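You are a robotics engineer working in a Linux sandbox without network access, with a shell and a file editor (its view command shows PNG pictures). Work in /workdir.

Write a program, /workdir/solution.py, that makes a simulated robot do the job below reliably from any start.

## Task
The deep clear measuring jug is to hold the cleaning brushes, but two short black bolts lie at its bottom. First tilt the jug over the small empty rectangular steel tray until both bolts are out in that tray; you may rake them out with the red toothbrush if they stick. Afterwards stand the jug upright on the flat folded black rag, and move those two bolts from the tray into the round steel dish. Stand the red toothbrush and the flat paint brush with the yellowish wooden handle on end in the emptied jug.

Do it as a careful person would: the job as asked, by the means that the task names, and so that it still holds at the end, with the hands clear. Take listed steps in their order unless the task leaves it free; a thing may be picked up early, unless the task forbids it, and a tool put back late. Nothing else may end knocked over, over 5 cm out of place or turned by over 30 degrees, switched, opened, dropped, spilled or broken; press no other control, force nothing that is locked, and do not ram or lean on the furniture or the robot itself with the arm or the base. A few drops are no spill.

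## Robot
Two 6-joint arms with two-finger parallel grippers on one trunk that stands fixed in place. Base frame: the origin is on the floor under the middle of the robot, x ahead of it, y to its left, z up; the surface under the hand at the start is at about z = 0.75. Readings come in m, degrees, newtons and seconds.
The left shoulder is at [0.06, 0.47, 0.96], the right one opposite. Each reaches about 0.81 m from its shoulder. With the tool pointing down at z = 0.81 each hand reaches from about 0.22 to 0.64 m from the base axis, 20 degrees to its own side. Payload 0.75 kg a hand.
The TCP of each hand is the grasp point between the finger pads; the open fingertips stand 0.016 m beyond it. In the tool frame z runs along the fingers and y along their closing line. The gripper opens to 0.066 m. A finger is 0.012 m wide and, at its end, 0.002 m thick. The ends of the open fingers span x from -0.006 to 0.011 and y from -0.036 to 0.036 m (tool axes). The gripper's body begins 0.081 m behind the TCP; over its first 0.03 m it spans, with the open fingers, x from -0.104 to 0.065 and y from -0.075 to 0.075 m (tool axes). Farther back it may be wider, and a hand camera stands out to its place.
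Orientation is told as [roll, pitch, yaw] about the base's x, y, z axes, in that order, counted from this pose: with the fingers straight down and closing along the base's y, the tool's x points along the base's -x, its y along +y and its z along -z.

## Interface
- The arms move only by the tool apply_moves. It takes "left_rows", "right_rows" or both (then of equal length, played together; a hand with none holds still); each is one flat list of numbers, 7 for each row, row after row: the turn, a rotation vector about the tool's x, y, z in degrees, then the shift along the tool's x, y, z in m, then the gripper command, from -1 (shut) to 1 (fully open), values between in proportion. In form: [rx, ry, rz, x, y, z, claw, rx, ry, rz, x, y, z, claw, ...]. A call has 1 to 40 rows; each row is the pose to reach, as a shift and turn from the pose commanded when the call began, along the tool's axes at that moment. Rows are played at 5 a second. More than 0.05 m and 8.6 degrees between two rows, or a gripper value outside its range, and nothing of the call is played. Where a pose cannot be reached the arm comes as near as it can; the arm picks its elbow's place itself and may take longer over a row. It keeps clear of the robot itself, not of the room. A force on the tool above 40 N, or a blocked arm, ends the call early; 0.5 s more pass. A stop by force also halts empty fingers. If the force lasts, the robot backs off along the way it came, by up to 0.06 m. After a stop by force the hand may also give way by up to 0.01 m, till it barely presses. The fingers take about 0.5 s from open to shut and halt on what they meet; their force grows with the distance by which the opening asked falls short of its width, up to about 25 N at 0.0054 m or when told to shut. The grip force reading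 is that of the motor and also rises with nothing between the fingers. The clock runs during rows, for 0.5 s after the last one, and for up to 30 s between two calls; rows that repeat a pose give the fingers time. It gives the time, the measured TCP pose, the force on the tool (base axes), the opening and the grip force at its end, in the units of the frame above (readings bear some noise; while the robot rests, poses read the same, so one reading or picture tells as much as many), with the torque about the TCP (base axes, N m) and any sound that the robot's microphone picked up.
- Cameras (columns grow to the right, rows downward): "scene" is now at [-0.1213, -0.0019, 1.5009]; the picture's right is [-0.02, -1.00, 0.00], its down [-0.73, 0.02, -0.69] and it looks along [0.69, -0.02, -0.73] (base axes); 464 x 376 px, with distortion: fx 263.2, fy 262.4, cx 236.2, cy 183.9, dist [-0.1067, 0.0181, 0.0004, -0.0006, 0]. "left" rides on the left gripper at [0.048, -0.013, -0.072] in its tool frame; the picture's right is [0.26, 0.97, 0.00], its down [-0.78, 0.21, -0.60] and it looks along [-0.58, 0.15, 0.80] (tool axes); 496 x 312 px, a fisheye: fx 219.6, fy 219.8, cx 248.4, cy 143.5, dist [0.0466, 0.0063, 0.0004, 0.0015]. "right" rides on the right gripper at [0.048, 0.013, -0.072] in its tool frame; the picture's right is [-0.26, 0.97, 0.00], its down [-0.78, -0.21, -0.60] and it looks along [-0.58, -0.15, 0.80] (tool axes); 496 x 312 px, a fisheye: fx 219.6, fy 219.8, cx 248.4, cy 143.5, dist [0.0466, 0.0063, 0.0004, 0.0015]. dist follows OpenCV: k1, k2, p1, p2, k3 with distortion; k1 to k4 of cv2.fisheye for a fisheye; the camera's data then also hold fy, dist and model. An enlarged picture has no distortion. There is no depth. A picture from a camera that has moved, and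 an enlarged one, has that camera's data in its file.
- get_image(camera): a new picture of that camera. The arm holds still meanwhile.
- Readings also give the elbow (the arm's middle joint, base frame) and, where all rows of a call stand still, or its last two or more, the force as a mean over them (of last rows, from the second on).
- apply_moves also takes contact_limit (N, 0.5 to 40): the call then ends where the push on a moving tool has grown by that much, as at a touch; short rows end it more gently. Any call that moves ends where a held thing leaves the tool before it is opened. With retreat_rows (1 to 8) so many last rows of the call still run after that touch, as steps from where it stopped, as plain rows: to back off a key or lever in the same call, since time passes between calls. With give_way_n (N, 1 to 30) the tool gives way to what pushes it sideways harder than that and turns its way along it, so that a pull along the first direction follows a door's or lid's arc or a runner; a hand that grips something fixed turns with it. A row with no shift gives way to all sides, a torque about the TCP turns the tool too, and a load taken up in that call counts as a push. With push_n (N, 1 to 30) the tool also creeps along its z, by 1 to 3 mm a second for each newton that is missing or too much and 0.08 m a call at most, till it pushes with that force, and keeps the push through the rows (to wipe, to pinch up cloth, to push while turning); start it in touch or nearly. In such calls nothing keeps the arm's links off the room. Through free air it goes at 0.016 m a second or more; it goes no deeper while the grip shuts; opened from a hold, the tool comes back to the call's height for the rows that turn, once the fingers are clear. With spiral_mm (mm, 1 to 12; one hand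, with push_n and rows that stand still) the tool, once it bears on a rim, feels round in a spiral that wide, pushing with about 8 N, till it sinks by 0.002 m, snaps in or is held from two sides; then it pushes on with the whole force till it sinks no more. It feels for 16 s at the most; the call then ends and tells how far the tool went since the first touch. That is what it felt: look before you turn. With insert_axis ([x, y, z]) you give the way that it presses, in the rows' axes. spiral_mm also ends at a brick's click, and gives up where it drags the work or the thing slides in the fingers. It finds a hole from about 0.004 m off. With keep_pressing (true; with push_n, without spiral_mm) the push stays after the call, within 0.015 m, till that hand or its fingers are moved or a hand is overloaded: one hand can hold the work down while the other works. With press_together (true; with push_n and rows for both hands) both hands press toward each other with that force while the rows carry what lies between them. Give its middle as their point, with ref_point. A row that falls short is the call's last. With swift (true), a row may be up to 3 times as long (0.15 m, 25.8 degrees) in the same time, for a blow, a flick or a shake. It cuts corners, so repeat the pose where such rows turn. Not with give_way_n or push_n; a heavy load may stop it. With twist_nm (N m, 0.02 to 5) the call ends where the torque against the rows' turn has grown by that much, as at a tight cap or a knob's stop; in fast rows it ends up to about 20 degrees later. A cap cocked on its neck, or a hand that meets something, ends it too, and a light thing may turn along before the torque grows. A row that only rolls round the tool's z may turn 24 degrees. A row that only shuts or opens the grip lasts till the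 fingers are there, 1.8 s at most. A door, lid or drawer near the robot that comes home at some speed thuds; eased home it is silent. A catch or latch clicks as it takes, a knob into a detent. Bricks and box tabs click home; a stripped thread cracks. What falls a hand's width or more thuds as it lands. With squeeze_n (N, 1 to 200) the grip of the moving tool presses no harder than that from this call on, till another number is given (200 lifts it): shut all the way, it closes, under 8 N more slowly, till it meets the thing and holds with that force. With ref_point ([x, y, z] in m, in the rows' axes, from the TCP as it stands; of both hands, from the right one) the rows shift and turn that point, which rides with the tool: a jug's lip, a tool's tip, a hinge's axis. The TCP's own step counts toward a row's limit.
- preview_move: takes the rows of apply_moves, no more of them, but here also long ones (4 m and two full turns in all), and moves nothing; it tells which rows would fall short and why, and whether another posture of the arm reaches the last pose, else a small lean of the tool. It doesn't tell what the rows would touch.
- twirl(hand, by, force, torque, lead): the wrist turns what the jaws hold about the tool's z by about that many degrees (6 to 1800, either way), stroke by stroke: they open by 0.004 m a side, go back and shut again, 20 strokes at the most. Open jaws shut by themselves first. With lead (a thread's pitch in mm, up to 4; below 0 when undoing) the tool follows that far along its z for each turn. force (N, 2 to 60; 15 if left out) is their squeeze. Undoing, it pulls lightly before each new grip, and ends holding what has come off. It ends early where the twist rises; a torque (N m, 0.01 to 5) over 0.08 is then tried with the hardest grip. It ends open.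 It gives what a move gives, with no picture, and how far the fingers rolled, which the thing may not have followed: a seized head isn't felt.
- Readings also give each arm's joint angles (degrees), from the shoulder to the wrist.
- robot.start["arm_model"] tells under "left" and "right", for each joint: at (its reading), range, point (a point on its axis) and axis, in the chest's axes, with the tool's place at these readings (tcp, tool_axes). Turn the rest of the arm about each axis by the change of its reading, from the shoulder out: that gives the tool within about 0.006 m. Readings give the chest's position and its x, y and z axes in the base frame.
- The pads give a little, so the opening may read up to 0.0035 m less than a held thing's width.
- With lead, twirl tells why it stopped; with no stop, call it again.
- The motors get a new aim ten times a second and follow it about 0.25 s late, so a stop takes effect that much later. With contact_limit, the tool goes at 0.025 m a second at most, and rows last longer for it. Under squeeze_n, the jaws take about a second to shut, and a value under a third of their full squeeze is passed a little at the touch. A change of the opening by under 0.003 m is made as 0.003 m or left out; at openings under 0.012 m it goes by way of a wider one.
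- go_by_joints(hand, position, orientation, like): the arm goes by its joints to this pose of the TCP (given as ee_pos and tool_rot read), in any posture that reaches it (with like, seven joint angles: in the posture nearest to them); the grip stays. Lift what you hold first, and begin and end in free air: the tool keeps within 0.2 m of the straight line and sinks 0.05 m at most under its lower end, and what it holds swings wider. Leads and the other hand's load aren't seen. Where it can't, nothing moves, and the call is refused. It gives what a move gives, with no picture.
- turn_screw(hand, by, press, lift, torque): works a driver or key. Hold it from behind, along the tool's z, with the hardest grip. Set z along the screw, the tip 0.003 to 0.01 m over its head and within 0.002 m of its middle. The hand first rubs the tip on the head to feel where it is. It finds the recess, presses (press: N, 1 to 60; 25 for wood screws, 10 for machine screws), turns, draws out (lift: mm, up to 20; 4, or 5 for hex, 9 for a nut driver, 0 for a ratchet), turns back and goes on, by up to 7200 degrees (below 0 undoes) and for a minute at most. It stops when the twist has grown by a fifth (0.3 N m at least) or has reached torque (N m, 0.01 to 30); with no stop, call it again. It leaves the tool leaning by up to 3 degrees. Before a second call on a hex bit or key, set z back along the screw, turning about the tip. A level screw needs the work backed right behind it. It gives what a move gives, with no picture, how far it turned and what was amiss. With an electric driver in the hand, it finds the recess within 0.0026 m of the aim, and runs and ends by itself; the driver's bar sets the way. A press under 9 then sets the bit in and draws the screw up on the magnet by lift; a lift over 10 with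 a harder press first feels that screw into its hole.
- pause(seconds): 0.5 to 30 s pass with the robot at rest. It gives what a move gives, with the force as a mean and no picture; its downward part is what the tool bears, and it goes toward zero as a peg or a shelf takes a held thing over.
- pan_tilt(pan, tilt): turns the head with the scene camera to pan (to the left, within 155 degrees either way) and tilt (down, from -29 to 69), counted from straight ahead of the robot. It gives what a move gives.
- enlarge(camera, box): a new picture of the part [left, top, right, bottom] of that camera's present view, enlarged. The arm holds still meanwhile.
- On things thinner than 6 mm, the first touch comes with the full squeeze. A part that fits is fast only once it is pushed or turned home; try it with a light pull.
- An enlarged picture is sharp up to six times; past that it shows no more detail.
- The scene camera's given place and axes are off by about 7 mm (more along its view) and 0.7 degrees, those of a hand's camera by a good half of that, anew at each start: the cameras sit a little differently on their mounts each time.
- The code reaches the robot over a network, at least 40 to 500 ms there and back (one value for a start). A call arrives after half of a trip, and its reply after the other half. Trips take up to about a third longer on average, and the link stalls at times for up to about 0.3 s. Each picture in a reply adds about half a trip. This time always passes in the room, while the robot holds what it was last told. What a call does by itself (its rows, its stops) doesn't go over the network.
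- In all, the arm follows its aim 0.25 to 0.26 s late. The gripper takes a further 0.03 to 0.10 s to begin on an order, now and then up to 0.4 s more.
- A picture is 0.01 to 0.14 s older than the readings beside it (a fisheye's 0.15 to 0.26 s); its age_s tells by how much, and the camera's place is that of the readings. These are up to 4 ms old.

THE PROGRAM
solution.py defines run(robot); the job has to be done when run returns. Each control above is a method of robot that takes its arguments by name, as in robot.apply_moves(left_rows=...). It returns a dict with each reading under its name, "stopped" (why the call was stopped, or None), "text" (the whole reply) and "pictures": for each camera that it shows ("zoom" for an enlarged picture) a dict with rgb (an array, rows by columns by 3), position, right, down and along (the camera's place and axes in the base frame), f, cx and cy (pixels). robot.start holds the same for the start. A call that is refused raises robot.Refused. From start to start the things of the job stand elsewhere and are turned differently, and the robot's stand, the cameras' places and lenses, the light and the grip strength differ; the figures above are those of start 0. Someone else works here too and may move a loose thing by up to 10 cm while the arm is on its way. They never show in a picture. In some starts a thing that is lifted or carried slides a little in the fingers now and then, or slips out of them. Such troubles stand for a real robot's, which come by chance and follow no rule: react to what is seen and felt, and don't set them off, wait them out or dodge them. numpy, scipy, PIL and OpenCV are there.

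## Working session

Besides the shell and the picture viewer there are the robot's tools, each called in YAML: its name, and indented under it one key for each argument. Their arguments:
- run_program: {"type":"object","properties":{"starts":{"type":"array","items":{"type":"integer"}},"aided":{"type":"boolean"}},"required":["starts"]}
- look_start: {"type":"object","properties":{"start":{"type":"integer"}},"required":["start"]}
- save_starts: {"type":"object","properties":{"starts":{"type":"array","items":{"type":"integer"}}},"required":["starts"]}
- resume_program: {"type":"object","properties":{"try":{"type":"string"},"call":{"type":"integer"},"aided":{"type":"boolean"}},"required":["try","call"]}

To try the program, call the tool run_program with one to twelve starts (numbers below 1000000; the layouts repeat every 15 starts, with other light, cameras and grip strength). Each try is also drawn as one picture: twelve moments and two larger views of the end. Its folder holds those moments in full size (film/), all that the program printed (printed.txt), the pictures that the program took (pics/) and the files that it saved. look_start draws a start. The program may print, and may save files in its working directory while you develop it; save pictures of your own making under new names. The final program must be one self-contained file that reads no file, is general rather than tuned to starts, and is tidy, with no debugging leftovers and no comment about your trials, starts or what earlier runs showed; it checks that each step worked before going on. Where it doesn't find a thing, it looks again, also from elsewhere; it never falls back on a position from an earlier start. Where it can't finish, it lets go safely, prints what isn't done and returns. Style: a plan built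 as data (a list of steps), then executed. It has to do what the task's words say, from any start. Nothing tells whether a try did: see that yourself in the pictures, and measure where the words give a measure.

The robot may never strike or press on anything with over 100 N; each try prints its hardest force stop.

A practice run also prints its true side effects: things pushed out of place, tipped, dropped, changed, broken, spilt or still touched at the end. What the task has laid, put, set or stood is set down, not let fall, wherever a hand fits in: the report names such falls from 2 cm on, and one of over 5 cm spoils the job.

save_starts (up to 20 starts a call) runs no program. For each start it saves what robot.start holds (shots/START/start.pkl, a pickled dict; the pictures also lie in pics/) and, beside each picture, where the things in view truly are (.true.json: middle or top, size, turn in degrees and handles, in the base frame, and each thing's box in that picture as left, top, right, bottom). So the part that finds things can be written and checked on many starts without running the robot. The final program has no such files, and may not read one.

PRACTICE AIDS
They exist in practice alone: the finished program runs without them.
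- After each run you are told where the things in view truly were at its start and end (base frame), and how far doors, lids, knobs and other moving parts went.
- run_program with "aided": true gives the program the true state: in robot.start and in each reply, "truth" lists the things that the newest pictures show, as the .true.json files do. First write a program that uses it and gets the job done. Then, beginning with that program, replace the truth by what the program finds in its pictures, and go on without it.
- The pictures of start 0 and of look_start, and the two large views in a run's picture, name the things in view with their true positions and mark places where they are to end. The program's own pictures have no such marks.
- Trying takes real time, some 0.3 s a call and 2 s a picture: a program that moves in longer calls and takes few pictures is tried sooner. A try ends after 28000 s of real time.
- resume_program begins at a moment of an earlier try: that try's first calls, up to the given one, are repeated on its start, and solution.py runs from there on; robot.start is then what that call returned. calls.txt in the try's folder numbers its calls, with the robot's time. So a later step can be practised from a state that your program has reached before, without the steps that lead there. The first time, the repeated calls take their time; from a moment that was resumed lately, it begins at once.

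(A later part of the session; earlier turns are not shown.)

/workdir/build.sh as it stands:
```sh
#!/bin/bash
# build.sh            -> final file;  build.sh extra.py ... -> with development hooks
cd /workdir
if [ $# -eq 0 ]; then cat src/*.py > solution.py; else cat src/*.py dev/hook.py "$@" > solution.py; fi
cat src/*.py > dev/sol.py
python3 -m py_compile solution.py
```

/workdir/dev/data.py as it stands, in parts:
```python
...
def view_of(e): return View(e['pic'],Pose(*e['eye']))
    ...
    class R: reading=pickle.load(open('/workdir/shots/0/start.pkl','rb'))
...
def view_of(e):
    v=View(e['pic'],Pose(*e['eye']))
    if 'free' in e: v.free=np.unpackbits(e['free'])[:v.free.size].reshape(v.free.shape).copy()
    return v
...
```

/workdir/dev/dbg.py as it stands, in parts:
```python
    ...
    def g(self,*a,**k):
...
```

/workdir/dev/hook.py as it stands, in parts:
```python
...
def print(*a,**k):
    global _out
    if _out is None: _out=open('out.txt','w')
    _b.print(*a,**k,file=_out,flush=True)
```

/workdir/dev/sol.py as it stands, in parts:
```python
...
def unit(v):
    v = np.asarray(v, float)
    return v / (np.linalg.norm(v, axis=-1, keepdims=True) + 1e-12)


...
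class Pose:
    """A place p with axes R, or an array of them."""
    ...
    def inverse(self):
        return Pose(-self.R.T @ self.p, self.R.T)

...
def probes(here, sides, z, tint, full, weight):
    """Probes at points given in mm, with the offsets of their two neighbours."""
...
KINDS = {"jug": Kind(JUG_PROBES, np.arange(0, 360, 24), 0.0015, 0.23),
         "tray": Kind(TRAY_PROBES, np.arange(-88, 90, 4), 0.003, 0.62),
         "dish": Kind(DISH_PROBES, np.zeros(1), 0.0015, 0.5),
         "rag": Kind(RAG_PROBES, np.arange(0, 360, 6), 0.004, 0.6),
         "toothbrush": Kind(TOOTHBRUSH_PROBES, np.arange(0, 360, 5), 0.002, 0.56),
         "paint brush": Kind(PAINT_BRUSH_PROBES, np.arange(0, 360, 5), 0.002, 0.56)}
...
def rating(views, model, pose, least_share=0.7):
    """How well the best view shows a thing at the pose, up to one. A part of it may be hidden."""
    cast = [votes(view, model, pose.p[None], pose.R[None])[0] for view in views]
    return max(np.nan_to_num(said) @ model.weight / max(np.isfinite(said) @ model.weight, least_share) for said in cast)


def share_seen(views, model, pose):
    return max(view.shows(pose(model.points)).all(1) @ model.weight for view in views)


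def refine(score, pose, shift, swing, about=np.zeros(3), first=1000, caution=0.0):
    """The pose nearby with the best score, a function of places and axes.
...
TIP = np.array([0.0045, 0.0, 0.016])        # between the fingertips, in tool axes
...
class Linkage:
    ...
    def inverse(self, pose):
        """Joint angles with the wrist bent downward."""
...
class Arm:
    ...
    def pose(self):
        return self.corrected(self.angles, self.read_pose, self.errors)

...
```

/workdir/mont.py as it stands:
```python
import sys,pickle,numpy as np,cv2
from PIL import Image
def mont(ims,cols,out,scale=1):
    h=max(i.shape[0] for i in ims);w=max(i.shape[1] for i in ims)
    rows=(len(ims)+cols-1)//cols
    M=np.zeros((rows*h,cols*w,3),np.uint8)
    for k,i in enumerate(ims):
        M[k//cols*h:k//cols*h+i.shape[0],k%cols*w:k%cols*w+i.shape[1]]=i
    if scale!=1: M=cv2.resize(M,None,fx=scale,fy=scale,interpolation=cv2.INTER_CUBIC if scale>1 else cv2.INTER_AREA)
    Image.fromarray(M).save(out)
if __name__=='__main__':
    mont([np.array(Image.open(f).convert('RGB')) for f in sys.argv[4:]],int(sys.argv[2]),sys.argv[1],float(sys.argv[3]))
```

```bash
cd /workdir && awk '/> take paint brush/{c++} c>=1' runs/028_start102/out.txt | grep -E "#|truly|seat" | head -16 | cut -c1-135; cat > solution.py <<'EOF'
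def run(robot):
    s = robot.start
    print(s["left_ee_pos"], s["left_gripper_width"], s["left_finger_force"])
    r = robot.get_image(camera="scene")
    print([(t["name"], t["centre"], t["yaw"], t.get("tilt")) for t in r["truth"] if t["name"] in ("parts brush", "small steel tray")])
EOF
```

```text
  #254 t=509.0 l n=3 p=[0.259 0.632 1.102] z=[ 0.01 -0.   -1.  ] q=[-39. -20. 102.  -1.  98.  -3.] w=0.0319 gf=0.0 F=[-5.1, -5.4, -6.6]
  #255 t=515.1 l n=27 p=[ 0.279 -0.12   0.806] z=[ 0.   -0.65 -0.76] q=[ 65.  46.  77.  40.  25. -56.] w=0.0319 gf=0.1 F=[1.1, -3.5, 5.
  #258 t=517.9 l n=4 p=[ 0.281 -0.124  0.79 ] z=[ 0.   -0.64 -0.77] q=[ 65.  49.  74.  40.  25. -56.] w=0.0319 gf=0.0 F=[-8.5, 16.0, 7.
  #261 t=520.8 l n=4 p=[ 0.284 -0.135  0.777] z=[ 0.02 -0.64 -0.76] q=[ 66.  52.  71.  38.  24. -53.] w=0.0319 gf=0.0 F=[-7.9, 17.6, 7.
  #262 t=521.8 l n=2 p=[ 0.282 -0.136  0.776] z=[ 0.02 -0.64 -0.76] q=[ 66.  53.  71.  38.  24. -53.] w=0.0319 gf=0.1 F=[-8.7, 18.8, 6.
  #263 t=523.2 l n=4 p=[ 0.282 -0.146  0.768] z=[ 0.02 -0.64 -0.77] q=[ 66.  55.  67.  35.  25. -50.] w=0.0319 gf=0.1 F=[-9.0, 20.8, 6.
  #264 t=524.9 l n=5 p=[ 0.281 -0.145  0.768] z=[ 0.02 -0.63 -0.77] q=[ 66.  55.  67.  34.  25. -49.] w=0.0321 gf=0.1 F=[10.4, -22.5, -
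  #265 t=526.3 l n=3 p=[ 0.28  -0.145  0.768] z=[ 0.01 -0.64 -0.77] q=[ 66.  55.  67.  36.  25. -50.] w=0.0153 gf=19.7 F=[10.3, -20.6, 
      truly [0.278, -0.207, 0.755] -88.0 tilt 0 believed (0.282,-0.206,0.750 yaw -89 tilt 0)
  #266 t=530.7 l n=16 p=[ 0.278 -0.085  0.768] z=[ 0.01 -0.63 -0.77] q=[ 64.  46.  86.  54.  20. -73.] w=0.0153 gf=19.6 F=[8.3, -15.9, 
      truly [0.276, -0.147, 0.755] -88.0 tilt 0 believed (0.280,-0.147,0.750 yaw -89 tilt 0)
  #267 t=533.4 l n=10 p=[ 0.349 -0.083  0.817] z=[ 0.01 -0.64 -0.77] q=[ 57.  46.  76.  41.  31. -63.] w=0.0153 gf=20.1 F=[-11.8, 17.2,
      truly [0.347, -0.145, 0.804] -88.0 tilt 1 believed (0.351,-0.145,0.799 yaw -89 tilt 0)
   seat change mm [ 1.6  0.7 -2.4] deg [0.8 0.5 0.9]
  #270 t=543.4 l n=34 p=[0.294 0.171 1.073] z=[ 0.01 -0.77 -0.63] q=[ 32. -15. 118.  50.  57. 101.] w=0.0153 gf=20.2 F=[3.7, -1.8, 0.8]
      truly [0.291, 0.158, 1.01] 21.0 tilt 90 believed (0.294,0.153,1.009 yaw 146 tilt 90)
```

resume_program:
  try: "027_start102"
  call: 264
  aided: true

```text
start 102: the program ran to its end; ended at 537 s after 1 calls; force stops 0; side effects: paint brush is still touched; picture: runs/029_start102/film.png
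truly, at the start (base frame, m): measuring jug middle [0.45, -0.065, 0.822], turned -90.0 degrees; small steel tray middle [0.43, -0.33, 0.766], turned -90.0 degrees; folded dark rag middle [0.361, 0.134, 0.757], turned 179.0 degrees; short bolt middle [0.45, -0.042, 0.759], turned -90.0 degrees; steel parts dish middle [0.62, -0.09, 0.771], turned -169.0 degrees; old toothbrush middle [0.295, -0.047, 0.757], turned 132.0 degrees; parts brush middle [0.28, -0.207, 0.754], turned -90.0 degrees
truly, at the end (base frame, m): measuring jug middle [0.29, 0.129, 0.827], turned -139.0 degrees; small steel tray middle [0.43, -0.33, 0.766], turned -90.0 degrees; folded dark rag middle [0.361, 0.134, 0.757], turned 179.0 degrees; steel parts dish middle [0.62, -0.09, 0.771], turned -169.0 degrees; old toothbrush middle [0.289, 0.175, 0.84], turned -73.0 degrees; parts brush middle [0.28, -0.152, 0.757], turned -90.0 degrees; green cloth middle [0.437, -0.555, 0.762], its own corners [[0.346, -0.58, 0.751], [0.424, -0.632, 0.751], [0.491, -0.522, 0.751], [0.333, -0.525, 0.751]], 46% lying open; unwashed fork leg middle [0.283, -0.888, 0.772], turned -90.0 degrees
truly, parts that move: blow gun trigger turns from 0 (shut) to 20 (open) degrees: -0 at the start, -0 to -0 on the way, -0 at the end
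[0.2764, -0.0935, 0.7781] 0.0153 20.3
[('small steel tray', [0.43, -0.33, 0.766], -90.0, 0), ('parts brush', [0.28, -0.152, 0.757], -90.0, 2)]
```

```bash
cd /workdir/dev && export OMP_NUM_THREADS=1 OPENBLAS_NUM_THREADS=1; cat > h5.py <<'EOF'
from data import *
D=pickle.load(open('holds.pkl','rb')); R=[]
for run,n,h,es in D:
    views=[view_of(e) for e in es]; name=h[1]; g=Pose(h[2],h[3]); tool=Pose(h[4],h[5]); kind=KINDS[name]
    B=tool@g.inverse()
    if B.tilt<45: continue
    model=kind.probes._replace(points=g.inverse()(kind.probes.points))
    seat=refine(functools.partial(likeness,views,model),tool,(0.002,0.001,0.002),(1.5,5,1.5),TIP,4000,0.03)
    s=unit(B.p-views[0].pose.p)
    R.append((name[0],s@tool.R[:,2],*(s@B.R),share_seen(views[:1],model,seat),rating(views[:1],model,seat),rating(views[1:],model,seat)))
for name in 'tp':
    a=np.array(sorted(x[1:] for x in R if x[0]==name)); print(name,len(a),'cos | sight in brush axes | seen, head, hand')
    for c in np.array_split(a,8): print('  ',len(c),c[:,0].min().round(2),c[:,0].max().round(2),np.abs(c[:,1:4]).mean(0).round(2),c[:,3].mean().round(2),'seen',c[:,4].min().round(2),'head',np.percentile(c[:,5],[0,50]).round(2),'hand',np.median(c[:,6]).round(2))
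EOF
python3 h5.py
```

```text
t 45 cos | sight in brush axes | seen, head, hand
   6 0.05 0.19 [0.81 0.21 0.54] 0.54 seen 0.89 head [0.55 0.62] hand 0.06
   6 0.44 0.8 [0.69 0.67 0.21] -0.2 seen 0.14 head [0.11 0.14] hand 0.11
   6 0.8 0.88 [0.54 0.53 0.65] -0.65 seen 0.29 head [0.17 0.31] hand 0.14
   6 0.89 0.9 [0.52 0.44 0.73] -0.73 seen 0.29 head [0.17 0.24] hand 0.12
   6 0.92 0.93 [0.5  0.38 0.77] -0.77 seen 0.14 head [0.14 0.25] hand 0.08
   5 0.93 0.94 [0.57 0.29 0.74] -0.74 seen 0.0 head [0.   0.12] hand 0.06
   5 0.95 0.95 [0.63 0.29 0.71] -0.71 seen 0.29 head [0.15 0.21] hand 0.08
   5 0.96 0.98 [0.74 0.16 0.65] -0.65 seen 0.0 head [0. 0.] hand 0.13
p 44 cos | sight in brush axes | seen, head, hand
   6 -0.14 0.02 [0.75 0.25 0.59] 0.59 seen 0.95 head [0.34 0.66] hand 0.55
   6 0.02 0.05 [0.75 0.32 0.56] 0.56 seen 0.97 head [0.54 0.6 ] hand 0.32
   6 0.05 0.09 [0.78 0.24 0.57] 0.57 seen 1.0 head [0.27 0.62] hand 0.51
   6 0.09 0.45 [0.75 0.46 0.32] 0.32 seen 0.76 head [0.13 0.28] hand 0.6
   5 0.52 0.87 [0.62 0.63 0.4 ] -0.4 seen 0.67 head [0.25 0.52] hand 0.66
   5 0.9 0.93 [0.57 0.37 0.73] -0.73 seen 0.59 head [0.27 0.56] hand 0.68
   5 0.93 0.95 [0.56 0.32 0.76] -0.76 seen 0.03 head [0.02 0.36] hand 0.54
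   5 0.95 0.99 [0.56 0.25 0.78] -0.78 seen 0.0 head [0.   0.32] hand 0.66
```

```bash
cd /workdir && ./build.sh && wc -l solution.py src/*.py && cat src/00_head.py src/10_geometry.py src/20_views.py
```

```text
  1939 solution.py
    22 src/00_head.py
   118 src/10_geometry.py
   140 src/20_views.py
   318 src/25_things.py
    83 src/27_shapes.py
   234 src/30_arm.py
   164 src/40_calibration.py
   129 src/50_rig.py
   214 src/60_planning.py
   475 src/70_job.py
    42 src/80_plan.py
  3878 total
"""Empty a measuring jug of two bolts, put the bolts in a dish and stand two brushes in the jug.

The program first calibrates its arms and cameras against each other on the grain of the bench.
It then finds each thing by its outline and colours, and works through a list of steps, each of
which is checked in new pictures before the next one begins.
"""
import functools
import itertools
import math
from collections import namedtuple

import cv2
import numpy as np
from scipy.optimize import least_squares
from scipy.spatial import ConvexHull, KDTree
from scipy.spatial.transform import Rotation

TABLE = 0.75                                # height of the bench
BENCH = (0.15, 0.88, -0.62, 0.62)           # x and y range in which things are sought
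HANDS = ("right", "left")


# ---------------------------------------------------------------- geometry

UP = np.array([0.0, 0.0, 1.0])


class Trouble(Exception):
    """A step could not be done as planned."""


def unit(v):
    v = np.asarray(v, float)
    return v / (np.linalg.norm(v, axis=-1, keepdims=True) + 1e-12)


def wrap(angle):
    return (angle + 180.0) % 360.0 - 180.0


def turn(vector):
    """Rotation matrix of a rotation vector in degrees."""
    return cv2.Rodrigues(np.radians(np.asarray(vector, float)))[0]


def turn_vector(matrix):
    return Rotation.from_matrix(matrix).as_rotvec(degrees=True)


def about_y(angle):
    c, s = math.cos(math.radians(angle)), math.sin(math.radians(angle))
    return np.array([[c, 0.0, s], [0.0, 1.0, 0.0], [-s, 0.0, c]])


def about_z(angle):
    c, s = math.cos(math.radians(angle)), math.sin(math.radians(angle))
    return np.array([[c, -s, 0.0], [s, c, 0.0], [0.0, 0.0, 1.0]])


def heading(angle):
    return about_z(angle)[:, 0]


def bearing(v):
    return math.degrees(math.atan2(v[1], v[0]))


def span(a, b):
    """Distance between two points as seen from above."""
    return math.hypot(a[0] - b[0], a[1] - b[1])


def at_height(point, z):
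    return np.array([point[0], point[1], z])


def aim(azimuth, lean=0.0, roll=0.0):
    """Tool axes: fingers down, leaned toward the azimuth, then rolled about themselves."""
    return about_z(azimuth) @ about_y(180.0 - lean) @ about_z(roll)


class Pose:
    """A place p with axes R, or an array of them."""

    def __init__(self, p, R):
        self.p, self.R = np.array(p, float), np.array(R, float)

    def __matmul__(self, other):
        return Pose(self.p + (self.R @ other.p[..., None])[..., 0], self.R @ other.R)

    def __getitem__(self, index):
        return Pose(self.p[index], self.R[index])

    def __call__(self, points):
        return np.asarray(points, float) @ self.R.T + self.p

    def inverse(self):
        return Pose(-self.R.T @ self.p, self.R.T)

    def shifted(self, by):
        return Pose(self.p + by, self.R)

    def raised(self, by):
        return self.shifted(by * UP)

    def toward(self, other, share):
        swing = turn_vector(other.R @ self.R.T)
        return Pose(self.p + share * (other.p - self.p), turn(share * swing) @ self.R)

    def gap(self, other):
        """Distance in m and angle in degrees to another pose."""
        cosine = (np.trace(other.R @ self.R.T) - 1) / 2
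        return np.linalg.norm(other.p - self.p), math.degrees(math.acos(min(1.0, max(-1.0, cosine))))

    @property
    def yaw(self):
        return bearing(self.R[:, 0])

    @property
    def tilt(self):
        return math.degrees(math.acos(min(1.0, max(-1.0, self.R[2, 2]))))


def stacked(poses):
    return Pose([pose.p for pose in poses], [pose.R for pose in poses])


def in_steps(poses, length=0.02, angle=6.0):
    """The same chain of poses with no step longer than this."""
    steps = poses[:1]
    for a, b in zip(poses, poses[1:]):
        count = int(max(np.divide(a.gap(b), (length, angle)))) + 1
        steps += [a.toward(b, (k + 1) / count) for k in range(count)]
    return steps


def lying(x, y, yaw, z=TABLE):
    return Pose([x, y, z], about_z(yaw))


# ---------------------------------------------------------------- pictures

class Grid:
    """A level raster: rows run along x, columns along y."""

    def __init__(self, bounds, step):
        self.step = step
        self.xs = np.arange(bounds[0], bounds[1], step)
        self.ys = np.arange(bounds[2], bounds[3], step)
        self.shape = (len(self.xs), len(self.ys))

    @classmethod
    def around(cls, centre, radius, step):
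        return cls((centre[0] - radius, centre[0] + radius, centre[1] - radius, centre[1] + radius), step)

    def points(self, z):
        x, y = np.meshgrid(self.xs, self.ys, indexing="ij")
        return np.stack([x, y, np.full_like(x, z)], -1)

    def place(self, row, column):
        return np.stack([self.xs[0] + row * self.step, self.ys[0] + column * self.step], -1)


class View:
    """A picture with the pose of its camera; `free` marks the pixels that show the room."""

    def __init__(self, picture, pose=None):
        self.picture = picture
        self.rgb = np.ascontiguousarray(picture["rgb"])
        axes = np.array([picture[k] for k in ("right", "down", "along")], float).T
        self.pose = pose or Pose(picture["position"], Rotation.from_matrix(axes).as_matrix())
        self.focal = np.array([picture["f"], picture.get("fy", picture["f"])], float)
        self.centre = np.array([picture["cx"], picture["cy"]], float)
        self.lens = picture.get("model")
        self.free = np.zeros(self.rgb.shape[:2], np.uint8)
        self.free[2:-2, 2:-2] = 1
        if self.lens == "fisheye":
            v, u = np.indices(self.free.shape)
            self.free[np.hypot(u - self.centre[0], v - self.centre[1]) > 0.48 * self.free.shape[1]] = 0

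    @property
    def log_grey(self):
        return np.log(self.rgb.mean(2, dtype=np.float32) + 8)

    def colours(self):
        """Brightness, redness, the yellow of wood, and edges; not a number where the room is hidden."""
        red, green, blue = np.moveaxis(np.log(self.rgb.astype(np.float32) + 12), -1, 0)
        grey = (red + green + blue) / 3
        yellow = green - blue - np.median((green - blue)[self.free > 0])
        wood = np.minimum(np.minimum(yellow, 0.3), 1.1 - yellow)
        edges = np.log(blur(np.hypot(*np.gradient(blur(grey, 0.7))), 1.0) + 0.008)
        colours = np.dstack([grey, blur(red - green, 0.7), blur(wood, 0.8), edges])
        colours[self.free == 0] = np.nan
        return colours

    def project(self, points):
        x, y, z = np.moveaxis((np.asarray(points, float) - self.pose.p) @ self.pose.R, -1, 0)
        if self.lens == "fisheye":
            r = np.hypot(x, y) + 1e-12
            t = np.arctan2(r, z)
            gain = t * np.polyval([*self.picture["dist"][::-1], 1.0], t * t) / r
            u, v = gain * x, gain * y
        else:
            u, v = x / np.maximum(z, 1e-3), y / np.maximum(z, 1e-3)
            if self.lens:
                k1, k2, p1, p2, k3 = self.picture["dist"]
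                r2 = u * u + v * v
                gain = np.polyval([k3, k2, k1, 1.0], r2)
                u, v = (u * gain + 2 * p1 * u * v + p2 * (r2 + 2 * u * u),
                        v * gain + 2 * p2 * u * v + p1 * (r2 + 2 * v * v))
        return np.stack([u, v], -1) * self.focal + self.centre

    def hide(self, points):
        """Marks the pixels behind a convex body as unknown."""
        ahead = points[(points - self.pose.p) @ self.pose.R[:, 2] > 0.01]
        if len(ahead) > 2:
            hull = cv2.convexHull(np.clip(self.project(ahead), -9000, 9000).astype(np.int32))
            cv2.fillConvexPoly(self.free, hull, 0)
            cv2.polylines(self.free, [hull], True, 0, 5)

    def without(self, points):
        view = View(self.picture, self.pose)
        view.free = self.free.copy()
        view.hide(points)
        return view

    def shows(self, points):
        return pick_pixels(self.free, self.project(points), cv2.INTER_NEAREST) > 0

    def flatten(self, image, grid, z):
        """The image as seen from above on the level z, and where that is known."""
        pixels = self.project(grid.points(z))
        return pick_pixels(image, pixels), pick_pixels(self.free, pixels, cv2.INTER_NEAREST)

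    def box(self, points):
        """The part of this picture that holds the points, or None if they lie outside it."""
        pixels = self.project(points).reshape(-1, 2)
        size = np.array(self.free.shape[::-1])
        low, high = np.clip(pixels.min(0), 0, size - 1), np.clip(pixels.max(0), 0, size - 1)
        return [int(v) for v in (*low, *np.ceil(high))] if (high - low).min() > 8 else None


def pick_pixels(image, pixels, how=cv2.INTER_LINEAR, border=0):
    """Values of an image at an array of pixel positions."""
    shape = pixels.shape[:-1]
    flat = np.clip(pixels, -1e4, 1e4).astype(np.float32).reshape(-1, shape[-1] if shape else 1, 2)
    return cv2.remap(image, flat, None, how, borderValue=(border,) * 4).reshape(shape + image.shape[2:])


def blur(image, sigma):
    return cv2.GaussianBlur(image, (0, 0), sigma)


def blur_within(image, mask, sigma):
    return blur(image * mask, sigma) / (blur(mask, sigma) + 1e-6)


def disc(radius):
    return cv2.getStructuringElement(cv2.MORPH_ELLIPSE, (2 * radius + 1, 2 * radius + 1))


def meet_level(origin, rays, z=TABLE):
    return origin + rays * ((z - origin[2]) / rays[..., 2])[..., None]


def mosaic(views, step=0.001):
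    """Joins views from one place into one that looks straight down on the bench."""
    grid, eye = Grid((BENCH[0], BENCH[1] + 0.1, *BENCH[2:]), step), views[0].pose.p
    total, weight = 0.0, 1e-6
    for view in views:
        inside = view.flatten(cv2.distanceTransform(view.free, cv2.DIST_L2, 3), grid, TABLE)[0][..., None]
        total, weight = total + inside * view.flatten(view.rgb, grid, TABLE)[0], weight + inside
    joined = View(dict(rgb=(total / weight).astype(np.uint8), position=eye, right=[0, 1, 0], down=[1, 0, 0],
                       along=-UP, f=(eye[2] - TABLE) / step, cx=(eye[1] - grid.ys[0]) / step,
                       cy=(eye[0] - grid.xs[0]) / step))
    joined.free &= weight[..., 0] > 1
    return joined
```

```bash
cd /workdir && cat src/25_things.py src/27_shapes.py
```

```text
# ---------------------------------------------------------------- what the things look like

# Each probe compares a colour measure at one point of a thing with that at two points beside it.
Probes = namedtuple("Probes", "points tint full weight")
BRIGHT, RED, WOOD, EDGE, DARK, PALE = range(6)
TINTS = np.r_[np.eye(4), -np.eye(4)[[BRIGHT, WOOD]]].astype(np.float32)


def probes(here, sides, z, tint, full, weight):
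    """Probes at points given in mm, with the offsets of their two neighbours."""
    here = np.array(here, float)
    flat = np.stack([here, here + sides[0], here + sides[1]], 1)
    ones = np.ones(len(here))
    return Probes(np.dstack([flat, z * np.ones(flat.shape[:2])]) * 1e-3, (ones * tint).astype(int),
                  ones * full, ones * weight / len(here))


def loop_probes(corners, count, offsets, *rest):
    """Probes round an anticlockwise outline; the three offsets count outward from it."""
    closed = np.array([*corners, corners[0]], float)
    marks = np.r_[0, np.cumsum(np.linalg.norm(np.diff(closed, axis=0), axis=1))]
    at = (np.arange(count) + 0.5) * marks[-1] / count
    here, ahead, behind = (np.stack([np.interp(at + d, marks, c) for c in closed.T], 1) for d in (0, 1, -1))
    out = unit(ahead - behind)[:, ::-1] * [1, -1]
    return probes(here + offsets[0] * out, [(o - offsets[0]) * out for o in offsets[1:]], *rest)


def bar_probes(start, end, width, *rest):
    """Probes along the x axis that look to both sides of it."""
    return probes([[x, 0] for x in np.linspace(start, end, 5)], ([0, width], [0, -width]), *rest)


def joined(*parts, share=1.0):
    whole = Probes(*(np.concatenate(field) for field in zip(*parts)))
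    return whole._replace(weight=share * whole.weight / whole.weight.sum())


def ring(radius, count=72):
    angles = np.linspace(0, 2 * np.pi, count, endpoint=False)
    return np.reshape(radius, (-1, 1)) * np.stack([np.cos(angles), np.sin(angles)], 1)


def mirrored(*side):
    """The anticlockwise outline of a thing with this half width at each x."""
    return [(x, -y) for x, y in side] + list(side[::-1])


def rounded_box(half_x, half_y, radius):
    arc = ring(radius, 32) @ about_z(5.6)[:2, :2].T
    return arc + np.sign(arc) * [half_x - radius, half_y - radius]


# The jug's x axis points to its spout, that of a brush to its bristles, that of the rag to its wide part.
JUG_HEIGHT, JUG_FLOOR, JUG_LIP = 0.1445, 0.003, np.array([0.0702, 0.0, 0.1445])
JUG_RIM = ring(58.8 + 11.4 * np.exp(-(wrap(np.arange(0, 360, 5)) / 17.5) ** 2))
TRAY_RIM = rounded_box(140.5, 102.5, 35)
RAG_OUTLINE = ((-33, 3), (-30, 24), (-97, 53), (-137, 25), (-97, -22), (-44, -26), (-31, -44), (5, -47),
               (38, -64), (76, -58), (96, -38), (130, -13), (138, 27), (126, 63), (58, 61))
RAG_MIDDLE = np.array([0.057, 0.0, 0.0])
BRUSHES = {"toothbrush": (-0.082, 0.081), "paint brush": (-0.075, 0.076)}       # x of the two ends
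BRUSH_MIDDLE = 0.0045                       # the height of a brush's middle line
# the outline and the height of what other things can rest on
FLOORS = {"tray": (rounded_box(120, 81, 16), 0.002), "dish": (ring(58), 0.012), "rag": (RAG_OUTLINE, 0.006),
          "jug": (ring(48), JUG_FLOOR)}


def scale_probes():
    """Probes on the red strokes and figures of the jug's scale."""
    heights = np.array([19.5, 35, 51, 65.5, 80, 93.5, 107, 120])[:, None]
    strokes, figures = ((50 + 0.06 * heights) * heading(azimuth)[:2] for azimuth in (71.3, 102))
    return joined(probes(strokes, (0, 0), heights + [0, 4, -4], RED, 0.08, 1),
                  probes(strokes, (0, 6 * heading(-19)[:2]), heights + [0, 4, 0], RED, 0.08, 1),
                  probes(figures[1::2], (0, 0), heights[1::2] + [0, 8, -8], RED, 0.08, 0.5), share=1.2)


def bolt_probes(angle):
    """Probes on a bolt whose axis makes this angle with the line of sight, in the plane across that line."""
    cosine, sine = heading(angle)[:2]
    ys = np.array([0, 2, 3.5, 3.6, 5, 5.8])
    shank, head = (cosine * np.sqrt(np.maximum(radius ** 2 - ys ** 2, 0)) for radius in (3.5, 5.8))
    tip = np.minimum(6.5 * sine - head, np.where(ys <= 3.5, -11.5 * sine - shank, np.inf))
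    outline = mirrored(*zip(tip, ys), *zip((11.5 * sine + head)[::-1], ys[::-1]))
    return joined(loop_probes(outline, 40, (-1.2, 1.2, 2.0), 0, DARK, 0.4, 4),
                  bar_probes(-9 * sine, 4 * sine, 8, 0, DARK, 0.6, 1),
                  bar_probes(-9 * sine, 2 * sine, 8, 0, EDGE, 0.7, 1))


BOLT_ASPECTS = np.array([bolt_probes(angle).points for angle in range(91)])
BOLT_PROBES, BOLT_PITCH, BOLT_ENOUGH = bolt_probes(90), 0.0015, 0.7
# a bolt's middle and axis as it lies on its side and as it stands on its head
BOLT_STANCES = (lying(0, 0, 0, 0.006), Pose([0, 0, 0.0115], about_y(90)))

JUG_PROBES = joined(
    loop_probes(JUG_RIM, 60, (0, -2.5, 2.5), 144.5, BRIGHT, 0.06, 2),
    loop_probes(JUG_RIM, 30, (0, -5, 5), 144.5, EDGE, 0.4, 1),
    loop_probes(ring(48), 20, (0, -3, 3), 3, BRIGHT, 0.04, 0.8),
    scale_probes())
TRAY_PROBES = joined(
    loop_probes(TRAY_RIM, 40, (-3, 4, 7), 33, BRIGHT, 0.3, 2),
    loop_probes(TRAY_RIM, 20, (-6, -15, -17), 33, BRIGHT, 0.3, 1))
DISH_PROBES = joined(
    loop_probes(ring(73.5), 48, (0, -8, 7), 40, EDGE, 0.5, 4),
    loop_probes(ring(35), 12, (0, 60, 60), 12, BRIGHT, 0.3, 1))
RAG_PROBES = loop_probes(RAG_OUTLINE, 50, (-5, 7, 7), 6, DARK, 0.5, 1)
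TOOTHBRUSH_PROBES = joined(
    bar_probes(-60, -30, 10, 7, RED, 0.35, 2),                                                  # the red grip
    loop_probes(mirrored((-64, 5.3), (-26, 5.3)), 16, (-1.5, 2, 2), 6, RED, 0.6, 2),
    bar_probes(-15, 45, 9, 7, RED, 0.07, 1),                                                    # the pale neck
    bar_probes(-15, 45, 8, 7, BRIGHT, 0.2, 1),
    bar_probes(-15, 45, 4.5, 7, RED, 0.1, 0.7),
    probes([[46, 0]], ([16, 0], [26, 0]), 7, BRIGHT, 0.3, 0.5))                                 # the dark head
PAINT_BRUSH_PROBES = joined(
    bar_probes(-36, -4, 10.5, 7, WOOD, 0.12, 0.7),                                              # the handle
    bar_probes(46, 66, 22, 7, WOOD, 0.12, 0.7),                                                 # the bristles
    loop_probes(mirrored((-45, 8), (-8, 5.5), (13, 12.5)), 28, (-1.5, 2, 2), 7, WOOD, 0.2, 4),
    loop_probes(mirrored((-45, 8), (-8, 5.5), (13, 12.5), (39, 13)), 20, (-1.5, 2, 2), 7, BRIGHT, 0.3, 1.5),
    bar_probes(19, 36, 17, 8, BRIGHT, 0.3, 1),                                                  # the ferrule
    probes([[18, 5], [18, -5], [34, 6], [34, -6]], ([-24, 0], [28, 0]), 9, PALE, 0.1, 2),
    probes([[-51, 0], [-58, 0], [-65, 0]], ([25, 0], [25, 0]), 8, PALE, 0.12, 1),               # the ends of the wood
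    probes([[-41, 3], [-41, -3], [9, 6], [9, -6]], [[[-8, 0]] * 2 + [[8, 0]] * 2] * 2, 9, WOOD, 0.12, 2))

# probes, the yaws worth trying, the step of the search and the least score of a find
Kind = namedtuple("Kind", "probes yaws step enough")
KINDS = {"jug": Kind(JUG_PROBES, np.arange(0, 360, 24), 0.0015, 0.23),
         "tray": Kind(TRAY_PROBES, np.arange(-88, 90, 4), 0.003, 0.62),
         "dish": Kind(DISH_PROBES, np.zeros(1), 0.0015, 0.5),
         "rag": Kind(RAG_PROBES, np.arange(0, 360, 6), 0.004, 0.6),
         "toothbrush": Kind(TOOTHBRUSH_PROBES, np.arange(0, 360, 5), 0.002, 0.56),
         "paint brush": Kind(PAINT_BRUSH_PROBES, np.arange(0, 360, 5), 0.002, 0.56)}
STANDING_ENOUGH = 0.45                      # the least score of a brush that is seen in the jug


# ---------------------------------------------------------------- finding them

Bolt = namedtuple("Bolt", "score pose stance")


def vote(samples, full):
    """What probes say from their three samples in a view, up to one; not a number where they are hidden."""
    return np.maximum(np.tanh((samples[0] - np.maximum(samples[1], samples[2])) / full), -0.3)


def votes(view, model, places, axes):
    points = model.points.reshape(-1, 3 * len(model.tint), 3) @ np.swapaxes(axes, 1, 2) + places[:, None]
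    colours = pick_pixels(view.colours, view.project(points), border=np.nan).reshape(len(places), -1, 3, 4)
    return vote(np.einsum("pnkc,nc->kpn", colours, TINTS[model.tint]), model.full)


def likeness(views, model, places, axes):
    """The sum of what speaks for a thing at each of many poses."""
    return sum(np.nan_to_num(votes(view, model, places, axes)) @ model.weight for view in views)


def rating(views, model, pose, least_share=0.7):
    """How well the best view shows a thing at the pose, up to one. A part of it may be hidden."""
    cast = [votes(view, model, pose.p[None], pose.R[None])[0] for view in views]
    return max(np.nan_to_num(said) @ model.weight / max(np.isfinite(said) @ model.weight, least_share) for said in cast)


def share_seen(views, model, pose):
    return max(view.shows(pose(model.points)).all(1) @ model.weight for view in views)


def refine(score, pose, shift, swing, about=np.zeros(3), first=1000, caution=0.0):
    """The pose nearby with the best score, a function of places and axes.

    Shift and swing give the doubt along and about the pose's own axes, in m and degrees. Caution is
    what a change by that much has to gain.
    """
    chance = np.random.default_rng(0)
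    free = np.r_[shift, swing] > 0
    doubt = np.r_[shift, swing][free]
    middle, spread = np.zeros(free.sum()), np.diag(doubt ** 2)

    def placed(changes):
        full = np.zeros((len(changes), 6))
        full[:, free] = changes
        turns = Rotation.from_rotvec(full[:, 3:], degrees=True).as_matrix()
        return pose(full[:, :3] + about - turns @ about), pose.R @ turns

    best = middle[None]
    for share in (1, 2, 3, 4, 4, 4):
        changes = np.r_[best, chance.multivariate_normal(middle, spread, first // share)]
        best = changes[np.argsort(caution * ((changes / doubt) ** 2).sum(1) - score(*placed(changes)))[:12]]
        middle, spread = best.mean(0), 1.5 * np.cov(best.T) + 0.05 * spread
    return Pose(*placed(best[:1]))[0]


def score_map(views, kind, grid, z, yaws):
    """For each cell of the grid the best likeness of an upright thing there."""
    level = np.ptp(kind.probes.points[..., 2], axis=1) == 0
    model, step = Probes(*(field[level] for field in kind.probes)), grid.step
    edge = int(np.abs(model.points[..., :2]).max() * 1.5 / step) + 1
    wide = Grid((grid.xs[0] - edge * step, grid.xs[-1] + (edge + 0.5) * step,
                 grid.ys[0] - edge * step, grid.ys[-1] + (edge + 0.5) * step), step)
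    keys = list(zip(model.points[:, 0, 2], model.tint))
    flats = [{(up, tint): pick_pixels(view.colours @ TINTS[tint], view.project(wide.points(z + up)), border=np.nan)
              for up, tint in set(keys)} for view in views]
    rows, columns = grid.shape
    best = np.full(grid.shape, -1.0, np.float32)
    for yaw in yaws:
        cells = np.round((model.points @ about_z(yaw).T)[..., :2] / step).astype(int) + edge
        total = np.zeros(grid.shape, np.float32)
        for flat, (key, three, full, weight) in itertools.product(flats, zip(keys, cells, model.full, model.weight)):
            said = vote([flat[key][i:i + rows, j:j + columns] for i, j in three], np.float32(full))
            total += np.float32(weight) * np.where(said == said, said, 0)
        best = np.maximum(best, total)
    return best


def peaks(scores, count, apart):
    """Row and column of the highest scores that lie more than so many cells apart."""
    scores = scores.copy()
    for _ in range(count):
        row, column = np.unravel_index(scores.argmax(), scores.shape)
        scores[max(row - apart, 0):row + apart + 1, max(column - apart, 0):column + apart + 1] = -1.0
        yield row, column


def search(views, name, grid, z=TABLE, yaw=0.0, swing=180.0, count=3):
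    """The likeliest pose of an upright thing within the grid and within the swing from a yaw."""
    kind = KINDS[name]
    scores = score_map(views, kind, grid, z, yaw + kind.yaws[np.abs(wrap(kind.yaws)) <= swing])
    has_yaw = len(kind.yaws) > 1
    turns = np.array([about_z(yaw + by) for by in (np.arange(-swing, swing, 2) if has_yaw else [0])])
    score, found = functools.partial(likeness, views, kind.probes), []
    for row, column in peaks(scores, count, 4):
        place = at_height(grid.place(row, column), z)
        axes = turns[score(np.tile(place, (len(turns), 1)), turns).argmax()]
        found.append(refine(score, Pose(place, axes), (grid.step, grid.step, 0), (0, 0, 2.5 * has_yaw)))
    found = stacked(found)
    return found[score(found.p, found.R).argmax()]


def bolt_likeness(view, stance, places, axes):
    """How well the view shows a bolt in this stance at each of many poses, up to one."""
    bolts = Pose(places, axes) @ stance
    sight, axis = unit(bolts.p - view.pose.p), bolts.R[..., 0]
    across = unit(np.cross(sight, axis))
    angles = np.round(np.degrees(np.arccos(np.minimum(np.abs((sight * axis).sum(1)), 1)))).astype(int)
    model = BOLT_PROBES._replace(points=BOLT_ASPECTS[angles])
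    return likeness([view], model, bolts.p, np.stack([np.cross(across, sight), across, sight], -1))


def thread_seen(view, bolt):
    """Up to one if the shank shows the stripes of a thread, which a shadow or a stain lacks."""
    along = np.arange(-0.0105, 0.0045, 0.00025)
    lines = np.linspace(-0.002, 0.002, 5)[:, None, None] * unit(np.cross(bolt.p - view.pose.p, bolt.R[:, 0]))
    grey = pick_pixels(view.log_grey, view.project(bolt.p + along[:, None] * bolt.R[:, 0] + lines))
    stripes = (grey - cv2.blur(grey, (9, 1))) * np.hanning(len(along))
    waves = np.exp(2j * np.pi * along[:, None] / (BOLT_PITCH * np.array([1.0, 0.8, 1.3])))
    strength = 4 * np.abs(stripes @ waves).mean(0) / len(along)
    return math.tanh(max(0.0, strength[0] - strength[1:].mean()) / 0.012)


def dark_spots(view, grid, z):
    """How much darker than their surroundings patches of a bolt's width are; zero where that is unknown."""
    grey, known = view.flatten(view.log_grey, grid, z + 0.006)
    grey = blur(np.where(known > 0, grey, np.float32(0)), 0.0007 / grid.step)
    return blur(known * cv2.morphologyEx(grey, cv2.MORPH_BLACKHAT, disc(round(0.009 / grid.step))), 0.002 / grid.step)


def fit_bolt(view, place, stance):
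    """The bolt in this stance that fits the view best near the place."""
    score = functools.partial(bolt_likeness, view, stance)
    shifts, yaws = np.arange(-0.009, 0.01, 0.002), range(0, 360, 15) if stance.tilt < 1 else [0]
    places = place + [[dx, dy, 0.0] for dx in shifts for dy in shifts]
    tries = Pose(np.repeat(places, len(yaws), 0), np.tile([about_z(yaw) for yaw in yaws], (len(places), 1, 1)))
    pose = refine(score, tries[score(tries.p, tries.R).argmax()], (0.001, 0.001, 0), (0, 0, 8), first=200)
    return Bolt(score(pose.p[None], pose.R[None])[0] + 0.35 * thread_seen(view, pose @ stance), pose, stance)


def bolts_apart(*pair):
    one, other = ((bolt.pose @ bolt.stance)(np.linspace([-0.008, 0, 0], [0.009, 0, 0], 9)) for bolt in pair)
    return np.linalg.norm(one[:, None] - other, axis=-1).min() > 0.0055


def find_bolts(view, grid, z, allowed=True):
    """What may be bolts on the level z."""
    spots = dark_spots(view, grid, z) * allowed
    cells = [cell for cell in peaks(spots, 6, round(0.009 / grid.step)) if spots[cell] > 0.12]
    return [fit_bolt(view, at_height(grid.place(*cell), z), stance) for cell in cells for stance in BOLT_STANCES]


def sure_bolts(candidates):
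    """The clear and distinct ones among the candidates, the clearest first."""
    bolts = []
    for bolt in sorted(candidates, key=lambda bolt: -bolt.score):
        if bolt.score >= BOLT_ENOUGH and all(bolts_apart(bolt, other) for other in bolts):
            bolts.append(bolt)
    return bolts


def facing(view, places, axes):
    """Places and axes of brushes on these middle lines that have their upper side turned to the camera."""
    along = axes[..., 0]
    across = unit(np.cross(view.pose.p - places, along))
    up = np.cross(along, across)
    return places - BRUSH_MIDDLE * up, np.stack([along, across, up], -1)


def find_standing(views, name, jug):
    """The pose of a brush on its bristles in the jug that fits the views best, and how well the best one shows it."""
    def scores(places, axes):
        return np.array([likeness([view], KINDS[name].probes, *facing(view, places, axes)) for view in views])

    chance, count = np.random.default_rng(0), 20000
    feet, tops = (jug(np.c_[radius * np.sqrt(chance.random((count, 1))) * unit(chance.normal(size=(count, 2))),
                            np.full(count, z)]) for radius, z in ((0.045, JUG_FLOOR), (0.075, JUG_HEIGHT)))
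    down = unit(feet - tops)
    across = unit(np.cross([1.0, 0.0, 0.0], down))
    lines = Pose(feet - BRUSHES[name][1] * down, np.stack([down, across, np.cross(down, across)], -1))
    line = lines[scores(lines.p, lines.R).sum(0).argmax()]
    line = refine(lambda *poses: scores(*poses).sum(0), line, (0.002, 0.002, 0.002), (0, 2, 2), caution=0.005)
    each = scores(line.p[None], line.R[None])
    return Pose(*facing(views[each.argmax()], line.p, line.R)), each.max()


# ---------------------------------------------------------------- solid shapes, as clouds of points

BEAM_FRONT, BEAM_TOP = 0.187, 0.84          # the beam that carries the arms
POST, POST_RADIUS = (0.06, 0.47, 0.96), 0.115       # the top of the left arm's foot; the right one stands opposite
TIP = np.array([0.0045, 0.0, 0.016])        # between the fingertips, in tool axes


def loft(sections, spacing):
    """Points on the skin that joins outlines given in mm, each with its height."""
    rings = [np.c_[outline, np.full(len(outline), z)] for outline, z in sections]

    def between(a, b):
        return np.linspace(a, b, int(np.linalg.norm(b - a, axis=-1).max() / spacing) + 2)

    skin = np.concatenate([between(a, b) for a, b in zip(rings, rings[1:])])
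    points = np.concatenate([between(skin[:, k - 1], skin[:, k]).reshape(-1, 3) for k in range(skin.shape[1])])
    return 1e-3 * points[np.unique(np.round(points / spacing), axis=0, return_index=True)[1]]


def square(x0, x1, y0, y1):
    return np.array([[x0, y0], [x1, y0], [x1, y1], [x0, y1]], float)


def block(x0, x1, y0, y1, z0, z1, spacing):
    return loft([(square(x0, x1, y0, y1), z) for z in (z0, z1)], spacing)


# height, x range, and inner and outer face of a finger
FINGER = loft([(square(*outline), z) for z, *outline in (
    (16, -1, 10, 0, 2), (0, -7, 12, 1.4, 9), (-20, -15, 17, 3, 18), (-40, -24, 21, 4.8, 27),
    (-52, -27, 28, 5.8, 28), (-75, -20, 20, 7.7, 28))], 4)
HAND_BODY = (block(-22, 22, -76, 76, -73, -100, 10), block(20, 66, -26, 26, -70, -105, 10),
             block(-115, -20, -22, 22, -92, -138, 10), block(-40, 40, -40, 40, -100, -235, 16))
HAND_CORNERS = np.concatenate(HAND_BODY)[ConvexHull(np.concatenate(HAND_BODY)).vertices]


def hand_parts(opening):
    return [(FINGER + [0, opening / 2, 0]) * [1, side, 1] for side in (-1, 1)] + list(HAND_BODY)


def hand_outline(opening):
    return np.concatenate(hand_parts(opening))


JUG_HANDLE = np.r_[block(-90, -58, -10, 10, 129, 139, 3), block(-101, -90, -10, 10, 25, 135, 3)]
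JUG_CONTENTS = loft([(ring(48, 16), 3), (ring(72, 16), 170)], 60)       # the space that standing brushes may take
SOLIDS = {
    "jug": np.r_[loft([(ring(50), 0), (ring(58), 130), (JUG_RIM, 144.5)], 3), JUG_HANDLE],
    "tray": loft([(rounded_box(*size), z) for z, *size in (
        (3, 115, 76, 12), (8, 120, 81, 16), (33, 128, 90, 24), (33, 140.5, 102.5, 35))], 2),
    "dish": loft([(ring(58), 12), (ring(71), 38), (ring(75), 41)], 3),
    "rag": loft([(np.array(RAG_OUTLINE[:6]), z) for z in (0, 14)], 4),
    "toothbrush": np.r_[block(-82, 53, -5, 5, 0, 9, 3), block(53, 81, -6, 6, 0, 15, 3)],
    "paint brush": np.r_[block(-75, 0, -8, 8, 0, 9, 3), block(0, 76, -14, 14, 0, 9, 3)],
    "bolt": np.r_[block(-11.5, 6, -3.5, 3.5, 0, 8, 2), block(6, 11.5, -5.5, 5.5, 0, 11, 2)]}


def off_robot(points):
    """How far the points stay from the beam and from the feet of the arms."""
    x, y, z = points.T
    beam = np.maximum(x - BEAM_FRONT, z - BEAM_TOP)
    posts = np.maximum(np.hypot(x - POST[0], abs(y) - POST[1]) - POST_RADIUS, z - POST[2])
    return min(beam.min(), posts.min())


class Room:
    """Tells how far points are from the robot and from things, given as pairs of a name and a pose."""

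    def __init__(self, things):
        self.tree = KDTree(np.concatenate([np.zeros((1, 3))] + [pose(SOLIDS[name]) for name, pose in things]))

    def clearance(self, points, enough=0.015):
        return min(off_robot(points), enough, self.tree.query(points, distance_upper_bound=enough)[0].min())


def rests_on(name, pose, points, inset=0.0):
    """Which of the points lie over the floor of the tray, the dish or the rag, at least so far from its edge."""
    corners = np.array(FLOORS[name][0], np.float32)
    local = 1e3 * pose.inverse()(points)[..., :2]
    inside = [cv2.pointPolygonTest(corners, (x, y), True) >= 1e3 * inset for x, y in local.reshape(-1, 2)]
    return np.reshape(inside, local.shape[:-1])
```

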